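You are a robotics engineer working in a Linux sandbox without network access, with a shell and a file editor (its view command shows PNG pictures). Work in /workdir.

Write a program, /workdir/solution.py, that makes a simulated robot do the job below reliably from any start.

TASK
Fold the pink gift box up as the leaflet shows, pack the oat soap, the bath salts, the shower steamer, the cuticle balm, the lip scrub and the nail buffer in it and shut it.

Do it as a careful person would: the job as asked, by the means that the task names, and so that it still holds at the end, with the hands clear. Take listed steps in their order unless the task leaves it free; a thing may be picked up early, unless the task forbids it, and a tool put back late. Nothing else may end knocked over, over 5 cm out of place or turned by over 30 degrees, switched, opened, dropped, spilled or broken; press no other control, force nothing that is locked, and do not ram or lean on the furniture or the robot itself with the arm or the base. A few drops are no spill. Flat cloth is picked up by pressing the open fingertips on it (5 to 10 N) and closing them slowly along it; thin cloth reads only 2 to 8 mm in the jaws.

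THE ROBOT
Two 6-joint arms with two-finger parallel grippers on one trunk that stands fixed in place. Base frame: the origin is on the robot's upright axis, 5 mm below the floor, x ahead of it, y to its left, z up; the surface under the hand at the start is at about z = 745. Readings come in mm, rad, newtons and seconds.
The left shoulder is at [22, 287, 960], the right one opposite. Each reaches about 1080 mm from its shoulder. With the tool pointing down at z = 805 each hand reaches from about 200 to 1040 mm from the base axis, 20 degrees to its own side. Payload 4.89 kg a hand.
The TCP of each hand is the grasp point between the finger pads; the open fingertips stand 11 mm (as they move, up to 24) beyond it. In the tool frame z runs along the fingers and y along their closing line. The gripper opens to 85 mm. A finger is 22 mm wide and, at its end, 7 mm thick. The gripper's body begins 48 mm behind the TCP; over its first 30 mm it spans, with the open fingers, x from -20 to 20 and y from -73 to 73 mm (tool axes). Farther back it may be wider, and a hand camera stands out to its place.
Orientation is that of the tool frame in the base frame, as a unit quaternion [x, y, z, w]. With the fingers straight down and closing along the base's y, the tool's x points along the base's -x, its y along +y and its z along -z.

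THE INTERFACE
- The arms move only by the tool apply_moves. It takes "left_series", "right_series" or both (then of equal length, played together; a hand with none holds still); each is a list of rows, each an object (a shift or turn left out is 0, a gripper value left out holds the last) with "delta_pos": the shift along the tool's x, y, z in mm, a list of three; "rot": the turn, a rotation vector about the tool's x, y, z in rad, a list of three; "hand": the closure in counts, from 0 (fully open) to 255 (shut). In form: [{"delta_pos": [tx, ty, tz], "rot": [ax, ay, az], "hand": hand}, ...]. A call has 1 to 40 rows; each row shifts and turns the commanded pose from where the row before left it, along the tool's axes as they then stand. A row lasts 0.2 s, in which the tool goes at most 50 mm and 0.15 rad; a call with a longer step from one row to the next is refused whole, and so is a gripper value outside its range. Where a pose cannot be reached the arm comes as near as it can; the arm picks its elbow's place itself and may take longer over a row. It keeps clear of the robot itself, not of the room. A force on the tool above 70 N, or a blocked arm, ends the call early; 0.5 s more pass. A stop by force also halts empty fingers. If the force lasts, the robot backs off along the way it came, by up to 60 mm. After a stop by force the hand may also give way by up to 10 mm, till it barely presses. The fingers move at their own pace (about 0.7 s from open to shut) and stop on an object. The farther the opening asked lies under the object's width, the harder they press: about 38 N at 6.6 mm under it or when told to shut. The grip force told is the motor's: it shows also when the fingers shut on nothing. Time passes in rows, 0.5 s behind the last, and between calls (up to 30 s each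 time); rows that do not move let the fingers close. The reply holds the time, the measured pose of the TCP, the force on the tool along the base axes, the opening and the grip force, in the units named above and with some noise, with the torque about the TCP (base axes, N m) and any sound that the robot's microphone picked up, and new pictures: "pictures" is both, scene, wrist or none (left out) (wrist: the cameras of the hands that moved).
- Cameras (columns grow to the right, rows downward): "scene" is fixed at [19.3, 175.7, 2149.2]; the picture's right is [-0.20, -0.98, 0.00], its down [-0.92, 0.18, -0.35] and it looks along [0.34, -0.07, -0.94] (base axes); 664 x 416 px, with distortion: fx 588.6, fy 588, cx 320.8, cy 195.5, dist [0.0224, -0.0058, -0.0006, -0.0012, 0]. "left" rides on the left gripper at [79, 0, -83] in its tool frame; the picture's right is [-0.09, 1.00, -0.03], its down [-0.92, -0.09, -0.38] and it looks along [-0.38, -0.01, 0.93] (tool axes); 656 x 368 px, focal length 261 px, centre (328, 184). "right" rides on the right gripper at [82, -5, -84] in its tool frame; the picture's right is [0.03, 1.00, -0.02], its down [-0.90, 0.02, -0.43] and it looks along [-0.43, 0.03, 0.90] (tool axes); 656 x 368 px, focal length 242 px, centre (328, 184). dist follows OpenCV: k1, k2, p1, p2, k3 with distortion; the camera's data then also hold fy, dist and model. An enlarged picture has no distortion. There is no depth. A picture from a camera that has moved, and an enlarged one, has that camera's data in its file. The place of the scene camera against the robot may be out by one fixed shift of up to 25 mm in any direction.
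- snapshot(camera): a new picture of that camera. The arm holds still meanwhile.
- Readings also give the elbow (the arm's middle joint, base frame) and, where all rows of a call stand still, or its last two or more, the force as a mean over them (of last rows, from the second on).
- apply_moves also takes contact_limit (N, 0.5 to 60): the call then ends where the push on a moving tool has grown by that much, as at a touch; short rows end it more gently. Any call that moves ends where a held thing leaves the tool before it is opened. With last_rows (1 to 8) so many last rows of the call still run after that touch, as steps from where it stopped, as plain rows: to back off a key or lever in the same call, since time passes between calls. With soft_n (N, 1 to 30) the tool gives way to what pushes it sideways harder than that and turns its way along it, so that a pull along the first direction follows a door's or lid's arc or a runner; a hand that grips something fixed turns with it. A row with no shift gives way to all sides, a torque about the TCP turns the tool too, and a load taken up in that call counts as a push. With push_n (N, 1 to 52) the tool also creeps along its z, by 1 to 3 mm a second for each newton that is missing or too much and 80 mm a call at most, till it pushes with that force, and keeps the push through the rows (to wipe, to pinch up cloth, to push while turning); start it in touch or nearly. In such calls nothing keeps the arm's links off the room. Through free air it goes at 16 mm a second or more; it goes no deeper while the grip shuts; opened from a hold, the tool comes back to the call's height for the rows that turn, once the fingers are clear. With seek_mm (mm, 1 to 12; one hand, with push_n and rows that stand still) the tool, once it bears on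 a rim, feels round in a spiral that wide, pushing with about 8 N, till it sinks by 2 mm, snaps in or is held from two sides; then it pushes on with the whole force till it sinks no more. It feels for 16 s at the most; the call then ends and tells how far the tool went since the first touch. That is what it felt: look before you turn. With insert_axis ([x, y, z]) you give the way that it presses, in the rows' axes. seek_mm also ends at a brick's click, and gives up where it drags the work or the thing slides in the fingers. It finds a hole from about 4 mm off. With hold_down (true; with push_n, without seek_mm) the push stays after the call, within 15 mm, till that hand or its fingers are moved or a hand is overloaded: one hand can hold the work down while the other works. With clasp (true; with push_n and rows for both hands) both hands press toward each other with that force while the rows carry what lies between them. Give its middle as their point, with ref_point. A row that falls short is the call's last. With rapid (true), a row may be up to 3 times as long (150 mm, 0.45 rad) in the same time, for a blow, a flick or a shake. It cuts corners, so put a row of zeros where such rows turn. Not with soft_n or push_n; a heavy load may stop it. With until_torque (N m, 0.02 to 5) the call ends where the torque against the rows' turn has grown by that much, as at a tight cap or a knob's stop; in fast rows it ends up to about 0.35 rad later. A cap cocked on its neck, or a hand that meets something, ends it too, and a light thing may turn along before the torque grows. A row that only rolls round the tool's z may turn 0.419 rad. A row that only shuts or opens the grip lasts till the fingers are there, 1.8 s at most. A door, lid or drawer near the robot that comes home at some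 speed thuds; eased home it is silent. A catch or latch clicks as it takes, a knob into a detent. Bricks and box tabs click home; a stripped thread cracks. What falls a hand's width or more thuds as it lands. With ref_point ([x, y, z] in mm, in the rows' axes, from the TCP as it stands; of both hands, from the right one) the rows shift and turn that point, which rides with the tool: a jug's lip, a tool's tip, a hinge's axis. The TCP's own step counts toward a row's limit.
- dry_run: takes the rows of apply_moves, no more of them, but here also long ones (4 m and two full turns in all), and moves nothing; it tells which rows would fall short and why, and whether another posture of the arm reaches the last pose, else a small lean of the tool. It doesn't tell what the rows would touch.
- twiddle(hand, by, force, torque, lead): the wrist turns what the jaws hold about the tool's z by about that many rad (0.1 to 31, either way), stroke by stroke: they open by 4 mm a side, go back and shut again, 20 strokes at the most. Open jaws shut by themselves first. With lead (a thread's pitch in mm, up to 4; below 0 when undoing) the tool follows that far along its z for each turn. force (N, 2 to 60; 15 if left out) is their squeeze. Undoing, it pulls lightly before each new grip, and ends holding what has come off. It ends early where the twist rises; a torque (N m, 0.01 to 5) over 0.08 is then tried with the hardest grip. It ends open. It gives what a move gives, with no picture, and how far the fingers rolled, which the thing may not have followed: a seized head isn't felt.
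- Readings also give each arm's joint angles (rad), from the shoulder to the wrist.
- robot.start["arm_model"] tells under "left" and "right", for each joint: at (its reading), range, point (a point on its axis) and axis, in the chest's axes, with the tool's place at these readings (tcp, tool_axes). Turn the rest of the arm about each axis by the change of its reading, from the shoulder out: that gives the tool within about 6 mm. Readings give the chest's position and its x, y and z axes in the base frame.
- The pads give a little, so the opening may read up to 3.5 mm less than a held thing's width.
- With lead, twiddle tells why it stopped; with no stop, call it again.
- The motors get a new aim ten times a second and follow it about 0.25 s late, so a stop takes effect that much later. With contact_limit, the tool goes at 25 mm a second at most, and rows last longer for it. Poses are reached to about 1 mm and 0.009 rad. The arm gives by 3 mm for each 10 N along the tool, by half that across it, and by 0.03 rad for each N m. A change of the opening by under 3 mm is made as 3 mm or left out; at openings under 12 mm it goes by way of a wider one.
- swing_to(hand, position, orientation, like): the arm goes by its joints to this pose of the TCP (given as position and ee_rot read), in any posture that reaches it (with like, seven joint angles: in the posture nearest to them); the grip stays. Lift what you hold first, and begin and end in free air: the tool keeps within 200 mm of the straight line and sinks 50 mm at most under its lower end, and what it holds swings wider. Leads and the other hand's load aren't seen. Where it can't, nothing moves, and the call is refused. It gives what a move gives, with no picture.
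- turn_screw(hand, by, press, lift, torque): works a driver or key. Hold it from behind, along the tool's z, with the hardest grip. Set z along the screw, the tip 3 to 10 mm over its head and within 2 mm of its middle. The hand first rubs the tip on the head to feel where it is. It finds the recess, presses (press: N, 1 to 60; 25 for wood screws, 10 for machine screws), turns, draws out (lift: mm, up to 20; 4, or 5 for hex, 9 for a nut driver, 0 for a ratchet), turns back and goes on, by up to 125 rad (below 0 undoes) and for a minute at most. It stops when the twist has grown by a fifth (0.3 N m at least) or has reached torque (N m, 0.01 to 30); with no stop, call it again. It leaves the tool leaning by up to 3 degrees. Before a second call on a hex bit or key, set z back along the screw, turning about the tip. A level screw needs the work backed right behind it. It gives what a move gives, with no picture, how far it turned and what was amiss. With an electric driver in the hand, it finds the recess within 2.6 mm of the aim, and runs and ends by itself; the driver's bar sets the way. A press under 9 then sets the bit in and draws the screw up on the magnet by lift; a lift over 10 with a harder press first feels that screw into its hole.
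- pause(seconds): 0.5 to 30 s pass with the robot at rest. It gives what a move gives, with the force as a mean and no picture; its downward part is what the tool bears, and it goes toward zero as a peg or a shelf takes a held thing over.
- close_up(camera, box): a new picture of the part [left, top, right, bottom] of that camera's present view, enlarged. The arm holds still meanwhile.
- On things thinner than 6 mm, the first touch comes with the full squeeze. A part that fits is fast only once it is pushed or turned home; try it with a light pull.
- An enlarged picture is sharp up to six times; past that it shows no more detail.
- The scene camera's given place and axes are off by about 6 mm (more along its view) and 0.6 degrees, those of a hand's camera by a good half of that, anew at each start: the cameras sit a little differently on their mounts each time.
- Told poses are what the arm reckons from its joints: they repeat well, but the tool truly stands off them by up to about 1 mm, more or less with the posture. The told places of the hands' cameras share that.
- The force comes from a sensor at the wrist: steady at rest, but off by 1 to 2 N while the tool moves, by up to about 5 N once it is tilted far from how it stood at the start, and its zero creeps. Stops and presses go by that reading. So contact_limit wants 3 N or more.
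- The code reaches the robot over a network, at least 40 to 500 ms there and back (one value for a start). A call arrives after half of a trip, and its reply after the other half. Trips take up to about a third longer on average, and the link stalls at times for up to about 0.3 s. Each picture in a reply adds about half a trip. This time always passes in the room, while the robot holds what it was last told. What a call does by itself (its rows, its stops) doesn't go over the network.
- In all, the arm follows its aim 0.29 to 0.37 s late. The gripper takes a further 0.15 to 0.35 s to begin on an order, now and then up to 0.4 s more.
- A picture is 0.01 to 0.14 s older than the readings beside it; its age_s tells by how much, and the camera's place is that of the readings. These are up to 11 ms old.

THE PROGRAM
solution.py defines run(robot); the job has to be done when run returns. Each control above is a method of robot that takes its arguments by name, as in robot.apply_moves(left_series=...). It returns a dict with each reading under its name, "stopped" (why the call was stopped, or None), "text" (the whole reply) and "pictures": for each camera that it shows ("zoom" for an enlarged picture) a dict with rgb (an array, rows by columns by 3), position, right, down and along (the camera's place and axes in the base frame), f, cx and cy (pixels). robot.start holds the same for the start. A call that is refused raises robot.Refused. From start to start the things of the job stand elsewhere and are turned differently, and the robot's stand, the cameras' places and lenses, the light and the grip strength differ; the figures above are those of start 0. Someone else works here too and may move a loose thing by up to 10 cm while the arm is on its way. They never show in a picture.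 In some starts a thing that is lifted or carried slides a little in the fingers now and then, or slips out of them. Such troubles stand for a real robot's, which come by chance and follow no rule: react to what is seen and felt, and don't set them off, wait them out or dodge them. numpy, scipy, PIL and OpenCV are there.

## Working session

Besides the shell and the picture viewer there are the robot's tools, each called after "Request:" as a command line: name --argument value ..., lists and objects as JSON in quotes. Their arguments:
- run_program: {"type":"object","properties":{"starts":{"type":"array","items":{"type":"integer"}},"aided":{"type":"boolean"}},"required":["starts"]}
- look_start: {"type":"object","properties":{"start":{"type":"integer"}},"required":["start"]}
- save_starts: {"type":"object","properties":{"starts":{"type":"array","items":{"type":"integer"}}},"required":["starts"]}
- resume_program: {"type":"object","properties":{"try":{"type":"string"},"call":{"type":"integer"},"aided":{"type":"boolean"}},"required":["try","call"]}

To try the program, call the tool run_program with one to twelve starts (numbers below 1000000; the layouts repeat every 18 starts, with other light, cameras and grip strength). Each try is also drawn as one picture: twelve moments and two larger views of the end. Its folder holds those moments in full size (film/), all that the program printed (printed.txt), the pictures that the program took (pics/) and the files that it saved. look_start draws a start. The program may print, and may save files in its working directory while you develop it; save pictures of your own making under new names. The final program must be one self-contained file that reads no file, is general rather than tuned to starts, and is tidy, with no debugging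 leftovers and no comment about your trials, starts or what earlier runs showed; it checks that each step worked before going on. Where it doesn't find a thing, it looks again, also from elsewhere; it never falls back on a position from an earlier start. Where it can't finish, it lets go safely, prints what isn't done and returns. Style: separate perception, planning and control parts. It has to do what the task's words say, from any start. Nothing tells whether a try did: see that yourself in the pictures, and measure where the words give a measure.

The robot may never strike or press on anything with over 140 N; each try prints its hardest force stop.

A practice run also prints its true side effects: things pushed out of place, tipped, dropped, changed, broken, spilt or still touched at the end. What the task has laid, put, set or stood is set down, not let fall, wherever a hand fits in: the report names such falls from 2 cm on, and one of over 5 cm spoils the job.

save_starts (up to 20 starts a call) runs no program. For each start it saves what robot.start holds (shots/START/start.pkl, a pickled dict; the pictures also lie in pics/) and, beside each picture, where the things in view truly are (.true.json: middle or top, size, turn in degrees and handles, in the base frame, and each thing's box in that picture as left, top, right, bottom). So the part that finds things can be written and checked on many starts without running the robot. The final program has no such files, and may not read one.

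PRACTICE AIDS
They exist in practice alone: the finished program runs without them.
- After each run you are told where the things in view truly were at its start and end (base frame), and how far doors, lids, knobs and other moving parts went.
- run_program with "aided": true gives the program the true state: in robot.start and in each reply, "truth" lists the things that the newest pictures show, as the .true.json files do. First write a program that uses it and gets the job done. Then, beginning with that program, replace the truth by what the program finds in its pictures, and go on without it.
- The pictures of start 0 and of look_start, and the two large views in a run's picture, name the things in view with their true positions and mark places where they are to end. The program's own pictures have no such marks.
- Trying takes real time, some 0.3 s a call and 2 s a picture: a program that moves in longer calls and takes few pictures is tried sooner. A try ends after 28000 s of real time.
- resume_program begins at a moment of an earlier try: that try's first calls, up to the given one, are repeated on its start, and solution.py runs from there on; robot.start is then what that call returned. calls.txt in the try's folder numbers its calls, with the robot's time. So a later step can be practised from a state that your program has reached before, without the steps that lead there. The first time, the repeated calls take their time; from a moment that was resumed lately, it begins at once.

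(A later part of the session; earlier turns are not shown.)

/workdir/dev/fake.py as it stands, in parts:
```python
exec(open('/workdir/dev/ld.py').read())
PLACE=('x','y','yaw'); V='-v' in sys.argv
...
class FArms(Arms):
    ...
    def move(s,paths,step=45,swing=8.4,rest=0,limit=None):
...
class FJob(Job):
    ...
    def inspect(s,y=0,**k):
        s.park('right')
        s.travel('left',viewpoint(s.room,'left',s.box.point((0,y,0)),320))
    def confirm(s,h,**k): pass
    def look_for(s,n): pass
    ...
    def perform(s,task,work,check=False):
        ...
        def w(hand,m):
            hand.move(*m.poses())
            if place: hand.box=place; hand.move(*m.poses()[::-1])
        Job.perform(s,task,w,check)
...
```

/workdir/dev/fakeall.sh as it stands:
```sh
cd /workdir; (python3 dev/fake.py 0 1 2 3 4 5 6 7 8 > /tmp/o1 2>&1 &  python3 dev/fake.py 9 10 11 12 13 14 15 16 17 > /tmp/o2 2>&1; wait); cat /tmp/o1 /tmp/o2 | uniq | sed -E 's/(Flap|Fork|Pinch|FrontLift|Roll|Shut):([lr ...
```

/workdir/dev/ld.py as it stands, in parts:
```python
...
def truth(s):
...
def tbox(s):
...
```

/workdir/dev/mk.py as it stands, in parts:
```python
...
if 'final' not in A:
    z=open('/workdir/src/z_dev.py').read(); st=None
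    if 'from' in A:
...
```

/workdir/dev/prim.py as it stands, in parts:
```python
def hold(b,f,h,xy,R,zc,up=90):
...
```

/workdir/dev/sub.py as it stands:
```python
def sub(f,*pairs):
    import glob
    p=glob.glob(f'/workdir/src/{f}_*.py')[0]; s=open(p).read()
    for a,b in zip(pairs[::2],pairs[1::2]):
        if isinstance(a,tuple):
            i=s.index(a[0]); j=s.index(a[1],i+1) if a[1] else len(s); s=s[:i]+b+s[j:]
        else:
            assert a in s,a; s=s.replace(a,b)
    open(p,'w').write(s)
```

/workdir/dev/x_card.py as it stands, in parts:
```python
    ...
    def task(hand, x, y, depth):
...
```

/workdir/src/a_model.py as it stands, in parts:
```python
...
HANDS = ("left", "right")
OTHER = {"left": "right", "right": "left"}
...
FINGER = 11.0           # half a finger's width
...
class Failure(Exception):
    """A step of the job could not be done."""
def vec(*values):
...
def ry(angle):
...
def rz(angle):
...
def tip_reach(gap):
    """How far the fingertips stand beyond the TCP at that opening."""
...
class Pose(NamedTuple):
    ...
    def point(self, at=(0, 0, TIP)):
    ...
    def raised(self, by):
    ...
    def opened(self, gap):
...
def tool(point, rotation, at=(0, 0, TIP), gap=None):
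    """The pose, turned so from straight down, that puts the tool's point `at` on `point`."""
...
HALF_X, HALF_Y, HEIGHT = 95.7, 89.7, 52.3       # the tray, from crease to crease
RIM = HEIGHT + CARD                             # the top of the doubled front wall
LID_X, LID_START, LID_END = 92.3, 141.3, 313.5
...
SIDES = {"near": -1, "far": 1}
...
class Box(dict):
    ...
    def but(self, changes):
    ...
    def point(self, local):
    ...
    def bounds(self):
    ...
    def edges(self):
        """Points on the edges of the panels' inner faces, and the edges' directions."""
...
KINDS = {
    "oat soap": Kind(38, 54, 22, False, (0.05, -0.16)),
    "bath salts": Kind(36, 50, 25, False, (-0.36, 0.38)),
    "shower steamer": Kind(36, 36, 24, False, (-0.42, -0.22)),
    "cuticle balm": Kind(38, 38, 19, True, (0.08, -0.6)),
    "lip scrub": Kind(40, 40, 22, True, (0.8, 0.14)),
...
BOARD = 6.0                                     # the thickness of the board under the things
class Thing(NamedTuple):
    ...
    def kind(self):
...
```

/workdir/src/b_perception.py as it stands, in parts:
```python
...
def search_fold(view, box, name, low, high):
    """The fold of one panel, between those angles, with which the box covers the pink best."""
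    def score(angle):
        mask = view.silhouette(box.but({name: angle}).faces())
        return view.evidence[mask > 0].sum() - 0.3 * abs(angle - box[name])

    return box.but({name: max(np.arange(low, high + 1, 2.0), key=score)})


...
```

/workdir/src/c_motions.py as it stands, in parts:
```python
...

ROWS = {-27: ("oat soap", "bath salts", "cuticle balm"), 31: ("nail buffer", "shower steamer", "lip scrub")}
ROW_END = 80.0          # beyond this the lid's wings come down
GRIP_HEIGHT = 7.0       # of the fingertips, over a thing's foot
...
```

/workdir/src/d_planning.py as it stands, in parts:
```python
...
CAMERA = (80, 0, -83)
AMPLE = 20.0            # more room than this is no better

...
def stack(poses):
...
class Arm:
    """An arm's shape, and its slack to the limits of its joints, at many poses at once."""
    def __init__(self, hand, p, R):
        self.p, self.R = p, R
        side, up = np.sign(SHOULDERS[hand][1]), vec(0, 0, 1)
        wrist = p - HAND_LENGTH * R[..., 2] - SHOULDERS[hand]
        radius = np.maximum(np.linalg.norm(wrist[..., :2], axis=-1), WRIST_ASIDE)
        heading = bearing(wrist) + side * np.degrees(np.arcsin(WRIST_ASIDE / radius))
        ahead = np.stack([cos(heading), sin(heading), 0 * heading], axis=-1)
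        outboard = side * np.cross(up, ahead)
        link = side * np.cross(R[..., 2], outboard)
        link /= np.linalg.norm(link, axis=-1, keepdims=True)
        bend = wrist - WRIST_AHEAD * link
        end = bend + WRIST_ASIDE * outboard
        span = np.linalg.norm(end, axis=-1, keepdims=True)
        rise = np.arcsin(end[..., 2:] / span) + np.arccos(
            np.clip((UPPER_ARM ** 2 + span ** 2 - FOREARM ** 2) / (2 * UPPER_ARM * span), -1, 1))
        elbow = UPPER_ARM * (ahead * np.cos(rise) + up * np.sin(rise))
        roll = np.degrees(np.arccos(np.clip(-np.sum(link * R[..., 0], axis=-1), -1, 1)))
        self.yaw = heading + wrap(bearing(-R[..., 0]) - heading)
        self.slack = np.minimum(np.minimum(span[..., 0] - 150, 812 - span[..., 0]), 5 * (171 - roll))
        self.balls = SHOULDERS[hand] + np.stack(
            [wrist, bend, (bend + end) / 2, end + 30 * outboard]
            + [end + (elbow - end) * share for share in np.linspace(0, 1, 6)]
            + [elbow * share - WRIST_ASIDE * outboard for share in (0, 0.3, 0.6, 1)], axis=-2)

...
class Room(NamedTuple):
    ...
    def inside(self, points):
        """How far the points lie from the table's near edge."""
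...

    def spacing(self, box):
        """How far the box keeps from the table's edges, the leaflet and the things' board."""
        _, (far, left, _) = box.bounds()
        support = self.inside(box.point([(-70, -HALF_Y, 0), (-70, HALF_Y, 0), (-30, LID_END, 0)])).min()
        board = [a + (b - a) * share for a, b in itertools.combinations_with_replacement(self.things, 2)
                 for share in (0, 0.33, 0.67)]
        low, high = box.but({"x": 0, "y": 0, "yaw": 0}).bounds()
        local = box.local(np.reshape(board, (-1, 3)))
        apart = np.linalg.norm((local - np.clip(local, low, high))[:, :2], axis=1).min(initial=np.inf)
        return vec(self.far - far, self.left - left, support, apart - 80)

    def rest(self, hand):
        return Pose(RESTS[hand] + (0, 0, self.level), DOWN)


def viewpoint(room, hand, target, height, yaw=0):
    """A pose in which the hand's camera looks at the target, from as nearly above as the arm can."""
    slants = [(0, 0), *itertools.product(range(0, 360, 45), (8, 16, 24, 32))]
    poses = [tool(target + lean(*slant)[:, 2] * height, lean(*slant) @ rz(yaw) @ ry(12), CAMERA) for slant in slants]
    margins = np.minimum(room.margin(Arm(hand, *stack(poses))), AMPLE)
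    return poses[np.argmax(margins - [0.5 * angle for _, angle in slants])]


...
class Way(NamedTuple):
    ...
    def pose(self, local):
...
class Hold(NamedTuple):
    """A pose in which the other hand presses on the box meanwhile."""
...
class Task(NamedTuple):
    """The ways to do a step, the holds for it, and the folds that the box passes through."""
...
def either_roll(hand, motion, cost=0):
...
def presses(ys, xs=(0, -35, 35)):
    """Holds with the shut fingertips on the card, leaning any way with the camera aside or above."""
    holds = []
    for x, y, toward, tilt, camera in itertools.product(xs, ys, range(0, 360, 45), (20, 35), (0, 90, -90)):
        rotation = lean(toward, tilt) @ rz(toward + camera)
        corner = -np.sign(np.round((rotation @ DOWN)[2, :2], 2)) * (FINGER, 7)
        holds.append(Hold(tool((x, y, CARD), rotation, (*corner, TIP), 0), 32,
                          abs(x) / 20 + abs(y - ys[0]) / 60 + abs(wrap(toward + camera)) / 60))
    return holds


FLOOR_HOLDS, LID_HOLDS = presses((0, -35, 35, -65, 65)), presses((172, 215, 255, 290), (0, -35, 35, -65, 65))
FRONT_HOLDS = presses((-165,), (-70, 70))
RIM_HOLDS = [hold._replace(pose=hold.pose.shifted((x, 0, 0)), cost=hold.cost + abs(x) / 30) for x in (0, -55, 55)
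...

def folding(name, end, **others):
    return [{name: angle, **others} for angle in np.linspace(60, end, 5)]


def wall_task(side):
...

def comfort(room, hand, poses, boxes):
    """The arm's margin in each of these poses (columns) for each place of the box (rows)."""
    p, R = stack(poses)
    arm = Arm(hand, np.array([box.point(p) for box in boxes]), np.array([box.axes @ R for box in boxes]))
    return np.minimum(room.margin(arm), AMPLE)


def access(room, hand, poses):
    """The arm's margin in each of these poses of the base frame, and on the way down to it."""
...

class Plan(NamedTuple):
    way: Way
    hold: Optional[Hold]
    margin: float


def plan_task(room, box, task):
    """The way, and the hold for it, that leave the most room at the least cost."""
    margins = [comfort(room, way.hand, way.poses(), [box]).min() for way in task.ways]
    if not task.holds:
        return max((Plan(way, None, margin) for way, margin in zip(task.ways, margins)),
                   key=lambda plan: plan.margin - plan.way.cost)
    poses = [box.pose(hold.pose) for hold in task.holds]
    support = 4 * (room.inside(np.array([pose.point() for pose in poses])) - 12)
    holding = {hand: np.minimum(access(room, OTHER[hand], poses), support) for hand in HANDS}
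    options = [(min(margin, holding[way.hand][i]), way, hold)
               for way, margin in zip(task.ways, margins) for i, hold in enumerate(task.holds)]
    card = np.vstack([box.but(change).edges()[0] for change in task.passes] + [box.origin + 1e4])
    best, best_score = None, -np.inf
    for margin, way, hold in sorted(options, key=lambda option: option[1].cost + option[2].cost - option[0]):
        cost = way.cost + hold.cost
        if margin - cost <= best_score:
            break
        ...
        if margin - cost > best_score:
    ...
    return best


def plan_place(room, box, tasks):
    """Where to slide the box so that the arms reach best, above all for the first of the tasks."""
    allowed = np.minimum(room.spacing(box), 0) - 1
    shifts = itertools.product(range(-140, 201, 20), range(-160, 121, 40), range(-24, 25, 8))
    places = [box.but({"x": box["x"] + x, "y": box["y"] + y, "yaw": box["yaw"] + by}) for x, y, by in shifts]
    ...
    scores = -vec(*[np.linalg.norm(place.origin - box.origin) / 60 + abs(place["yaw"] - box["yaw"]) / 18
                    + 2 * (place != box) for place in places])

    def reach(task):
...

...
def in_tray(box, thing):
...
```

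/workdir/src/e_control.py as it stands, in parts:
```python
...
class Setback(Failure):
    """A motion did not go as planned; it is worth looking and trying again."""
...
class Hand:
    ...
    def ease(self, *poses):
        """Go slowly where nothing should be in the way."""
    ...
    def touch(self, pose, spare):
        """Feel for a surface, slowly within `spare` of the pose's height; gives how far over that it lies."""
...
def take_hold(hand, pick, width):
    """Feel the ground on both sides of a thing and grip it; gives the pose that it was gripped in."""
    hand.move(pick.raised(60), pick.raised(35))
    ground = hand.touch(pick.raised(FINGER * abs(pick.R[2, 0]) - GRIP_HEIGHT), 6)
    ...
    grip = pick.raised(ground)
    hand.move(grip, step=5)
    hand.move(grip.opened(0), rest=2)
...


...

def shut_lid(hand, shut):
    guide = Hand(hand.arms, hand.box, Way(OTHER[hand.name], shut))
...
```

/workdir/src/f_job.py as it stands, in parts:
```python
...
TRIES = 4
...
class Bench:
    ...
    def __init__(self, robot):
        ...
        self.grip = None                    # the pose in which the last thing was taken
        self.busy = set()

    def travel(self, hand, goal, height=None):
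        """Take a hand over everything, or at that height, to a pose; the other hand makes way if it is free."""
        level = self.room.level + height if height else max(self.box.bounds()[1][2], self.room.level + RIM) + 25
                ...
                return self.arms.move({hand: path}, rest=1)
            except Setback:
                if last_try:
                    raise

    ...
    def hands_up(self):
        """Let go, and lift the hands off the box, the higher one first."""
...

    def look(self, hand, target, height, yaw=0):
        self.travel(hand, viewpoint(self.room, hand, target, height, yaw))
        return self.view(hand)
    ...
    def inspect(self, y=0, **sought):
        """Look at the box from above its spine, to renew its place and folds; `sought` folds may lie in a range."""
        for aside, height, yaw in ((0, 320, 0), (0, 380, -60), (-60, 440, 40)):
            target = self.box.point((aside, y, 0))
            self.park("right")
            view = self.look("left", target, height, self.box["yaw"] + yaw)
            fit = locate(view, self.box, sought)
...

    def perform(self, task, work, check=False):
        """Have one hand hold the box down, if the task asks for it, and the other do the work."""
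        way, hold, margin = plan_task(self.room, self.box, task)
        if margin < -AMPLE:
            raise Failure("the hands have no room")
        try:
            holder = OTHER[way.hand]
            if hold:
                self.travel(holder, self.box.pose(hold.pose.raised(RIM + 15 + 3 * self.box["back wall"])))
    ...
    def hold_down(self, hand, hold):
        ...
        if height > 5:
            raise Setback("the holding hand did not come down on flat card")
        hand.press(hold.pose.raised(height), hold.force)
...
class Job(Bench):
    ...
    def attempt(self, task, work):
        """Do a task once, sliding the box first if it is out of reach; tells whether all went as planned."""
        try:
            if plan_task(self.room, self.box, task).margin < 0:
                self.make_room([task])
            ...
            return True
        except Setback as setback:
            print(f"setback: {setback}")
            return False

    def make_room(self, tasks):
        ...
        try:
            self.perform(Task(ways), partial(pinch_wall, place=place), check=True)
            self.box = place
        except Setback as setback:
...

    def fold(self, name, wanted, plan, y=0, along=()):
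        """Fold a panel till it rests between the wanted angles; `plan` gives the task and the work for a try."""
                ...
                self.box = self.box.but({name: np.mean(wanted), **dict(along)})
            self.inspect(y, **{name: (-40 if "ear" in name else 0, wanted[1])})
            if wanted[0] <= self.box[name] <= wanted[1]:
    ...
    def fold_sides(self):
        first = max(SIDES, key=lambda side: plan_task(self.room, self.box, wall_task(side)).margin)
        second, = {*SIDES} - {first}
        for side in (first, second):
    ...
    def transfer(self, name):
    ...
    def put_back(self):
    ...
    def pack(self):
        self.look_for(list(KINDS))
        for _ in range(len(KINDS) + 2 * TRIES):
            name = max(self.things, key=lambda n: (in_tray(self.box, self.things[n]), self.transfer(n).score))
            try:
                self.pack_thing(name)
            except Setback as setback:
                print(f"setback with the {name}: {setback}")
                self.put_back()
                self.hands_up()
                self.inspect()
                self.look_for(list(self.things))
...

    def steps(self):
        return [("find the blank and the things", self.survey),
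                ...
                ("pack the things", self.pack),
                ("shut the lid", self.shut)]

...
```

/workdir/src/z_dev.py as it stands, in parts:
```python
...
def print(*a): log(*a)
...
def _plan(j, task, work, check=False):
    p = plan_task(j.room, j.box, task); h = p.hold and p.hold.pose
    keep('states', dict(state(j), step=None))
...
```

View /tmp/a.png

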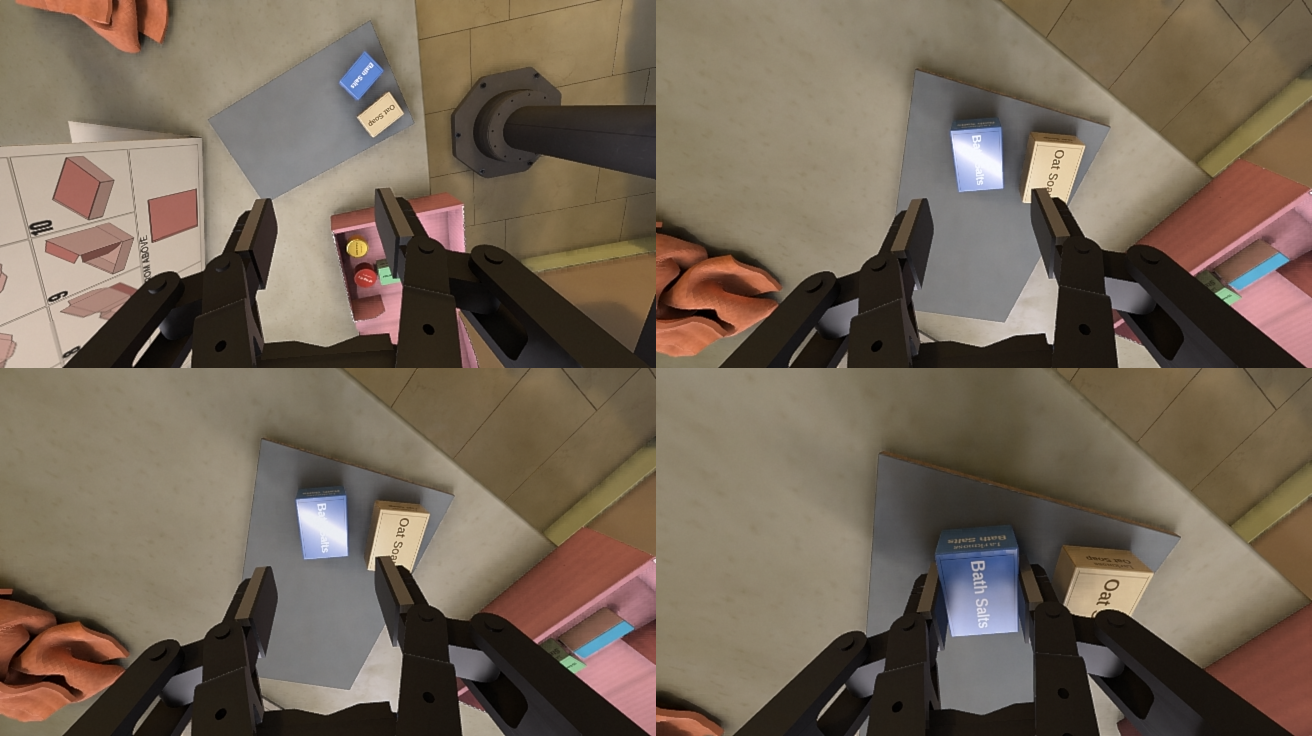

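```bash
cd /workdir && cp -r src src_071 && python3 - <<'E'
exec(open('dev/sub.py').read())
sub('b','''    """The fold of one panel, between those angles, with which the box covers the pink best."""''',
'''    """The fold of one panel, as it is or between those angles, with which the box covers the pink best."""''',
'max(np.arange(low, high + 1, 2.0), key=score)','max(box[name], *np.arange(low, high + 1, 2.0), key=score)')
sub('d','''        self.yaw = heading + wrap''','''        self.radius, self.yaw = radius, heading + wrap''',
'''def viewpoint(room, hand, target, height, yaw=0):''','''def viewpoint(room, hand, target, height, yaw, pitch):''',
'rz(yaw) @ ry(12), CAMERA) for slant in slants]','rz(yaw) @ ry(pitch), CAMERA)\n             for slant in slants]',
'[(-70, -HALF_Y, 0), (-70, HALF_Y, 0), (-30, LID_END, 0)]','[(-102, -HALF_Y, 0), (-102, HALF_Y, 0), (-30, LID_END, 0)]',
'''class Plan(NamedTuple):
''','''def steadiness(room, hand, poses):
    """The margin for pressing in each pose: over the table, and away from the shoulder, where the arm judders."""
    support = 4 * (room.inside(np.array([pose.point() for pose in poses])) - 12)
    return np.min([access(room, hand, poses), support, (Arm(hand, *stack(poses)).radius - 325) / 2], axis=0)


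class Plan(NamedTuple):
''',
('''    poses = [box.pose(hold.pose) for hold in task.holds]
    support''','''    options = [(min(margin, holding'''),
'''    holding = {hand: steadiness(room, OTHER[hand], [box.pose(hold.pose) for hold in task.holds]) for hand in HANDS}
''',
('''    def spacing(self, box):''','''    def rest(self'''),
'''    def apart(self, box):
        """How far the box keeps from the things, whose board stands out round them."""
        board = [a + (b - a) * share for a, b in itertools.combinations_with_replacement(self.things, 2)
                 for share in (0, 0.33, 0.67)]
        low, high = box.but({"x": 0, "y": 0, "yaw": 0}).bounds()
        local = box.local(np.reshape(board, (-1, 3)))
        return np.linalg.norm((local - np.clip(local, low, high))[:, :2], axis=1).min(initial=np.inf)

    def spacing(self, box):
        """How far the box keeps from the leaflet, the table's edges and the things' board."""
        _, (far, left, _) = box.bounds()
        support = self.inside(box.point([(-102, -HALF_Y, 0), (-102, HALF_Y, 0), (-30, LID_END, 0)])).min()
        return vec(self.far - far, self.left - left, support, self.apart(box) - 80)

''')
E
sed -i "s/viewpoint(s.room,'left',s.box.point((0,y,0)),320)/viewpoint(s.room,'left',s.box.point((0,y,0)),350,s.box['yaw'],20)/" dev/fake.py; bash dev/fakeall.sh; python3 - <<'E'
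exec(open('/workdir/dev/ld.py').read())
for n in (2,7,11,12,14,16,17):
    T=truth(n); b=tbox(n); B=T['gift board']; c=np.array(B['centre']); R=rz(B['yaw']); s=np.array(B['size'])
    P=b.local(np.array([c+R@(s*[u,v,0]/2) for u in np.linspace(-1,1,30) for v in np.linspace(-1,1,30)]))
    E=b.local(b.edges()[0]); d=np.linalg.norm(P[:,None,:2]-E[:,:2],axis=-1).min()
    print(n,s,round(d),B['centre'][2]-b['z'])
E
```

```text
0 l lf r l r l l r l l [-40,0,0]:l20 r lf l l l 7s rows=1696
1 l lf r r r l l r l l [-40,-40,0]:l20 r lf l l steamer69/12 l 5s rows=1673
2 l [-40,0,8]:l20 lf l r r l l r l l [0,-80,0]:l20 r lf l l scrub70/12 balm70/12 steamer69/12 buffer68/12 salts54/0 l 5s rows=1713
3 l [-20,0,0]:l20 lf r r r l l r l l r lf l l steamer69/12 l 6s rows=1678
4 l [-20,0,-24]:l20 lf r r r l l r l l r lf [20,0,-8]:l20 l l salts58/0 Shut:l6 9s rows=1683
5 l lf r r r l l r l l [0,-40,0]:l20 r lf l l l 5s rows=1679
6 l [-20,0,0]:l20 lf r r r l l r l l [60,-80,8]:l20 r lf l l l 5s rows=1635
7 lf [80,0,-8]:l20 l Fork:r9 r r l l r l l [0,0,8]:l20 r lf [0,-40,-24]:l20 l l buffer62/12 l 13s rows=1725
8 r Flap:rf-3 r r r l l r l l [-40,-40,0]:l20 r lf [20,0,-8]:l20 l l l 9s rows=1687
9 l [-40,0,0]:l20 lf r r r l l r l l r lf l l l 5s rows=1653
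10 l lf l r r l l r l l [0,-80,0]:l20 r lf l l scrub70/12 l 5s rows=1685
11 r [-20,0,0]:l20 lf l l r l l r l [60,-40,8]:l20 Fork:l8 [0,0,8]:l20 r lf [20,40,-16]:l20 l l l 17s rows=1833
12 r [-60,-40,-24]:l20 lf r r r l l r l l [60,40,24]:l20 r lf l l balm67/24 soap69/12 buffer66/24 scrub69/12 [-40,0,-8]:l20 Shut:l-9 8s rows=1734
13 l [-60,-40,0]:l20 Flap:lf7 l r r l l Roll:r1 l l [0,-80,16]:l20 l lf Flap:l8 l salts67/24 balm70/12 scrub67/24 buffer69/12 l 5s rows=1691
14 rf [0,0,8]:l20 r l l r l l r l [20,-80,0]:l20 l [0,40,8]:l20 r lf [-20,40,-24]:l20 Flap:l1 l salts62/12 l 32s rows=1809
15 l [20,0,0]:l20 lf l r r l l r l l r lf [40,0,-24]:l20 l l Shut:l4 13s rows=1652
16 l lf r r r l l r l l r lf Flap:r6 l l 9s rows=1583
17 r lf l r r l l r l [60,-40,0]:l20 l r lf [20,40,-16]:l20 l l l 13s rows=1734
2 [151. 264.   6.] 4 3.0
7 [150. 279.   6.] 8 3.0
11 [168. 264.   6.] 26 3.0
12 [150. 261.   6.] 0 4.0Traceback (most recent call last):
  File "<stdin>", line 3, in <module>
KeyError: 'gift board'
```

```bash
cd /workdir && python3 - <<'E'
exec(open('dev/sub.py').read())
sub('c','''ROWS = {''','''class Push(NamedTuple):
    """The open fingers push the shut box away from the robot by its near wall."""
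    distance: float

    @staticmethod
    def at(push):
        return tool((push - HALF_X, 0, 18), rz(0), (-FINGER, 0, tip_reach(60)), 60)

    def poses(self):
        return [self.at(-15).raised(RIM), self.at(-15), self.at(self.distance), self.at(self.distance - 15)]


ROWS = {''')
sub('d','''    allowed = np.minimum(room.spacing(box), 0) - 1
''','''    allowed = np.minimum(room.spacing(box), (0, -100, -32, 35)) - 1
''',
'self.apart(box) - 80','self.apart(box) - BOARD_RIM',
'AMPLE = 20.0 ','BOARD_RIM = 45.0        # the board stands out about so far round the things\' middles\nAMPLE = 20.0 ',
'"""How far the box keeps from the things, whose board stands out round them."""','"""How far the box keeps from the things\' middles and the ground between them."""',
'''                    + 2 * (place != box) for place in places])
''','''                    + 2 * (place != box) - np.minimum(room.spacing(place), 0) @ (0, 0.05, 0.1, 1) for place in places])
''',
'''def folding(name''','''def board_holds(box, things):
    """Holds that keep the board in place through one of the things on it, best through the farthest."""
    holds = []
    for thing in things:
        x, y, _ = box.local(thing.top)
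        holds += [Hold(hold.pose.raised(BOARD + thing.kind.height), 5, hold.cost + y / 5) for hold in presses([y], [x])]
    return holds


def folding(name''',
'''def comfort(''','''def push_task(distance):
    return Task([way for hand in HANDS for way in either_roll(hand, Push(distance))])


def comfort(''',
'abs(x) / 20 + abs(y','abs(x - xs[0]) / 20 + abs(y',
'FRONT_HOLDS = presses((-165,), (-70, 70))','FRONT_HOLDS = [hold._replace(cost=hold.cost + 3.5) for x in (-70, 70) for hold in presses([-165], [x])]')
sub('e','''def shut_lid(''','''def push_box(hand, push):
    _, beside, *stroke = push.poses()
    hand.ease(beside)
    hand.move(*stroke, step=5)


def shut_lid(''')
sub('f','''        self.busy = set()

    def travel''','''        self.busy = set()
        self.shunned = []                   # the directions in which a holding hand has leant and failed

    def travel''',
'''    def look(self, hand, target, height, yaw=0):
        self.travel(hand, viewpoint(self.room, hand, target, height, yaw))''','''    def look(self, hand, target, height, yaw=0, pitch=12):
        self.travel(hand, viewpoint(self.room, hand, target, height, yaw, pitch))''',
'((0, 320, 0), (0, 380, -60), (-60, 440, 40))','((0, 340, 0), (0, 380, -60), (-60, 440, 40))',
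'self.box["yaw"] + yaw)','self.box["yaw"] + yaw, 20)',
'''    def perform(self, task, work, check=False):''','''    def plan(self, task):
        holds = [hold._replace(cost=hold.cost + 10 * sum(hold.pose.R[:, 2] @ axis > 0.99 for axis in self.shunned))
                 for hold in task.holds]
        return plan_task(self.room, self.box, task._replace(holds=holds))

    def perform(self, task, work, check=False):''',
'''        way, hold, margin = plan_task(self.room, self.box, task)
''','''        way, hold, margin = self.plan(task)
        holder = OTHER[way.hand]
''',
'''            holder = OTHER[way.hand]
            if hold:''','''            if hold:''',
'''        except Setback:
            self.arms.move({way.hand''','''        except Setback as setback:
            if hold and f"{holder} hand" in str(setback):
                self.shunned.append(hold.pose.R[:, 2])
            self.arms.move({way.hand''',
'"the holding hand did not come down on flat card"','f"the {hand.name} hand came down on something"',
'if plan_task(self.room, self.box, task).margin < 0:','if self.plan(task).margin < 0:',
('''        try:
            self.perform(Task(ways), partial(pinch_wall''','''    def fold(self'''),
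'''        holds = board_holds(self.box, self.things.values()) if self.under_board() else []
        try:
            self.perform(Task(ways, holds), partial(pinch_wall, place=place), check=True)
            self.box = place
        except Setback as setback:
            print(f"setback: {setback}")
        self.inspect()
        if holds:
            self.look_for(list(self.things))

    def under_board(self):
        return self.room.apart(self.box) < BOARD_RIM / 2 and self.box["front wall"] < 10

''',
'(-40 if "ear" in name else 0, wanted[1])','(-40, 0) if "ear" in name else (0, wanted[1])',
('''        first = max(SIDES''','''        second, ='''),'''        def ease(side):
            ear = self.box.point((SIDES[side] * (HALF_X + HEIGHT / 2), -HALF_Y - HEIGHT / 2, 0))
            return self.plan(wall_task(side)).margin + min(*np.linalg.norm(self.room.things - ear, axis=1), 90)

        first = max(SIDES, key=ease)
''',
'''    def steps(self):''','''    def push_back(self):
        for _ in range(TRIES):
            corners = self.box.point([(-HALF_X, y, 0) for y in (-HALF_Y, HALF_Y)])
            overhang = -self.room.inside(corners).min()
            if overhang < 0:
                return
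            self.attempt(push_task(overhang + 15), push_box)
            self.inspect()
        raise Failure("the box hangs over the table's edge")

    def steps(self):''',
'''("shut the lid", self.shut)]''','''("shut the lid", self.shut),
                ("leave the box well on the table", self.push_back)]''')
s=open('dev/fake.py').read().replace("            if place: hand.box=place;","            if isinstance(m,Push): s.box=s.box.but({'x':s.box['x']+m.distance})\n            if place: hand.box=place;")
open('dev/fake.py','w').write(s)
s=open('src/z_dev.py').read().replace("p = plan_task(j.room, j.box, task)","p = j.plan(task)"); open('src/z_dev.py','w').write(s)
E
bash dev/fakeall.sh
```

```text
0 l lf r l r l l r l l [-40,0,0]:l20 r lf l l l 7s rows=1696
1 l lf r r r l l r l l [-40,-40,0]:l20 r lf l l steamer69/12 l 5s rows=1673
2 l [-40,0,8]:l20 lf l r r l l r l l [0,-80,0]:l20 r lf l l scrub70/12 balm70/12 steamer69/12 buffer68/12 salts54/0 l 6s rows=1713
3 l [-20,0,0]:l20 lf r r r l l r l l r lf l l steamer69/12 l 7s rows=1678
4 l [0,0,-8]:l20 lf l r r l l r l l r lf [0,0,-24]:l20 l l salts58/0 Shut:l6 14s rows=1685
5 l lf r r r l l r l l [0,-40,0]:l20 r lf l l l 6s rows=1679
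6 l [-20,0,0]:l20 lf r r r l l r l l [60,-80,8]:l20 r lf l l l 6s rows=1635
7 lf [100,0,-8]:l20 l r r r l l r l l [0,0,8]:l20 r lf [-20,-40,-24]:l20 l l buffer62/12 l 10s rows=1726
8 r [-60,0,8]:l20 lf l r r l l r l [60,-40,0]:l20 l r lf [0,0,-16]:l20 l l l 15s rows=1753
9 l [-40,0,0]:l20 lf r r r l l r l l [0,0,8]:l20 r lf l l l 6s rows=1697
10 l lf l r r l l r l l [-20,-80,0]:l20 r lf l l scrub70/12 l Push:l20 6s rows=1719
11 r [-40,40,8]:r20 lf l r r r l r l [80,-80,0]:r20 Fork:l8 [0,0,8]:l20 r lf [20,40,-16]:l20 l l l 16s rows=1935
12 lf [-60,80,-24]:l20 l l r r l l r l l [20,-80,24]:l20 r lf l l soap69/12 buffer66/24 scrub69/12 balm64/24 l 6s rows=1792
13 l [-80,-40,0]:l20 lf l r r l l r l l [0,-80,16]:l20 r lf l l salts70/12 scrub67/24 steamer70/12 l Push:l20 6s rows=1765
14 rf [0,0,8]:l20 r l l r l l r l [20,-80,0]:l20 l [0,40,8]:l20 r lf [20,120,-16]:l20 l l salts62/12 [0,-80,0]:l20 l 18s rows=1883
15 l [20,0,0]:l20 lf l r r l l r l l r lf [40,0,-24]:l20 l l Shut:l4 15s rows=1652
16 l [0,0,-8]:l20 lf r r r l l r l l [20,-40,0]:l20 r lf l l l 6s rows=1673
17 r lf l r r l l r l [60,-40,0]:l20 l r lf [20,40,-16]:l20 l l l 15s rows=1734
```

```bash
cd /workdir && python3 - <<'E'
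exec(open('dev/sub.py').read())
sub('e',('''    hand.move(pick.raised(60), pick.raised(35))''','''    hand.move(grip, step=5)'''),
'''    hand.move(pick.raised(60))
    for gap in (pick.gap, pick.gap - 8):
        hand.move(pick.raised(35).opened(gap))
        ground = hand.touch(pick.raised(FINGER * abs(pick.R[2, 0]) - GRIP_HEIGHT).opened(gap), 6)
        if ground <= 6:
            break
    else:
        raise Setback("a finger came down on something")
    grip = pick.raised(ground).opened(gap)
''')
sub('f',('''        for _ in range(len(KINDS) + 2 * TRIES):''','''            try:
                self.pack_thing'''),
'''        setbacks = dict.fromkeys(KINDS, 0)
        for _ in range(len(KINDS) + 2 * TRIES):
            name = max(self.things, key=lambda n: (100 * in_tray(self.box, self.things[n])
                                                   + self.transfer(n).score - 15 * setbacks[n]))
''',
'''                self.put_back()
                self.hands_up()
                self.inspect()''','''                setbacks[name] += 1
                self.put_back()
                self.hands_up()
                self.inspect()''')
E
grep -h "setback with" -B7 -A12 runs/071_start19/log.txt runs/071_start22/log.txt | cut -c1-130 | grep -v "confirm\|look"; python3 dev/fake.py 0; python3 dev/mk.py
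```

```text
474@953   things balm:0.63[-3,3]
480@963   touch right -1.6
484@968   things balm:0.81[2,1]
486@971   things salts:0.55[1,-1]
489@977   touch right -0.5
492@980   things salts:0.46[2,17]
493@982 setback with the bath salts: it was gripped by its end
502@1001   things buffer:0.63[1,0] soap:0.54[2,1] steamer:0.51[1,-1] salts:0.49[0,0] scrub:0.46[1,0]
504@1008   things salts:0.58[1,-2]
507@1013   touch right -0.7
510@1016   things salts:0.46[2,4]
516@1026   touch right -2.3
520@1031   things salts:0.66[2,1]
522@1034   things soap:0.60[0,2]
525@1039   touch right -1.0
528@1042   things soap:0.40[-1,2]
--
521@1004   touch right -0.5
524@1006   things scrub:0.43[0,3]
530@1016   touch right -1.3
534@1021   things scrub:0.69[0,1]
536@1024   things steamer:0.54[1,1]
539@1029   touch right -0.3
542@1035 setback with the shower steamer: the grip was amiss
551@1053   things soap:0.64[1,1] steamer:0.61[1,1] salts:0.57[0,1]
553@1058   things steamer:0.46[1,2]
556@1064   touch right -0.4
559@1066   things steamer:0.44[1,3]
565@1076   touch right -0.9
569@1081   things steamer:0.68[1,1]
571@1084   things salts:0.59[1,3]
574@1089   touch right 0.1
577@1092   things salts:0.62[1,5]
0 Flap:l20 Flap:lf20 Fork:r20 Fork:l20 FrontLift:r20 Pinch:l20 Pinch:l20 Roll:r20 Fork:l20 Fork:l20 Pinch[-40,0,0]:l20 Pinch:r20 Flap:lf20 Flap:l20 Flap:l20 balm73/0 soap73/0 steamer72/0 salts72/0 scrub72/0 buffer71/0 Shut:l20 8s rows=1696
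```

```bash
cd /workdir; python3 dev/mk.py
```

```text
(no output)
```

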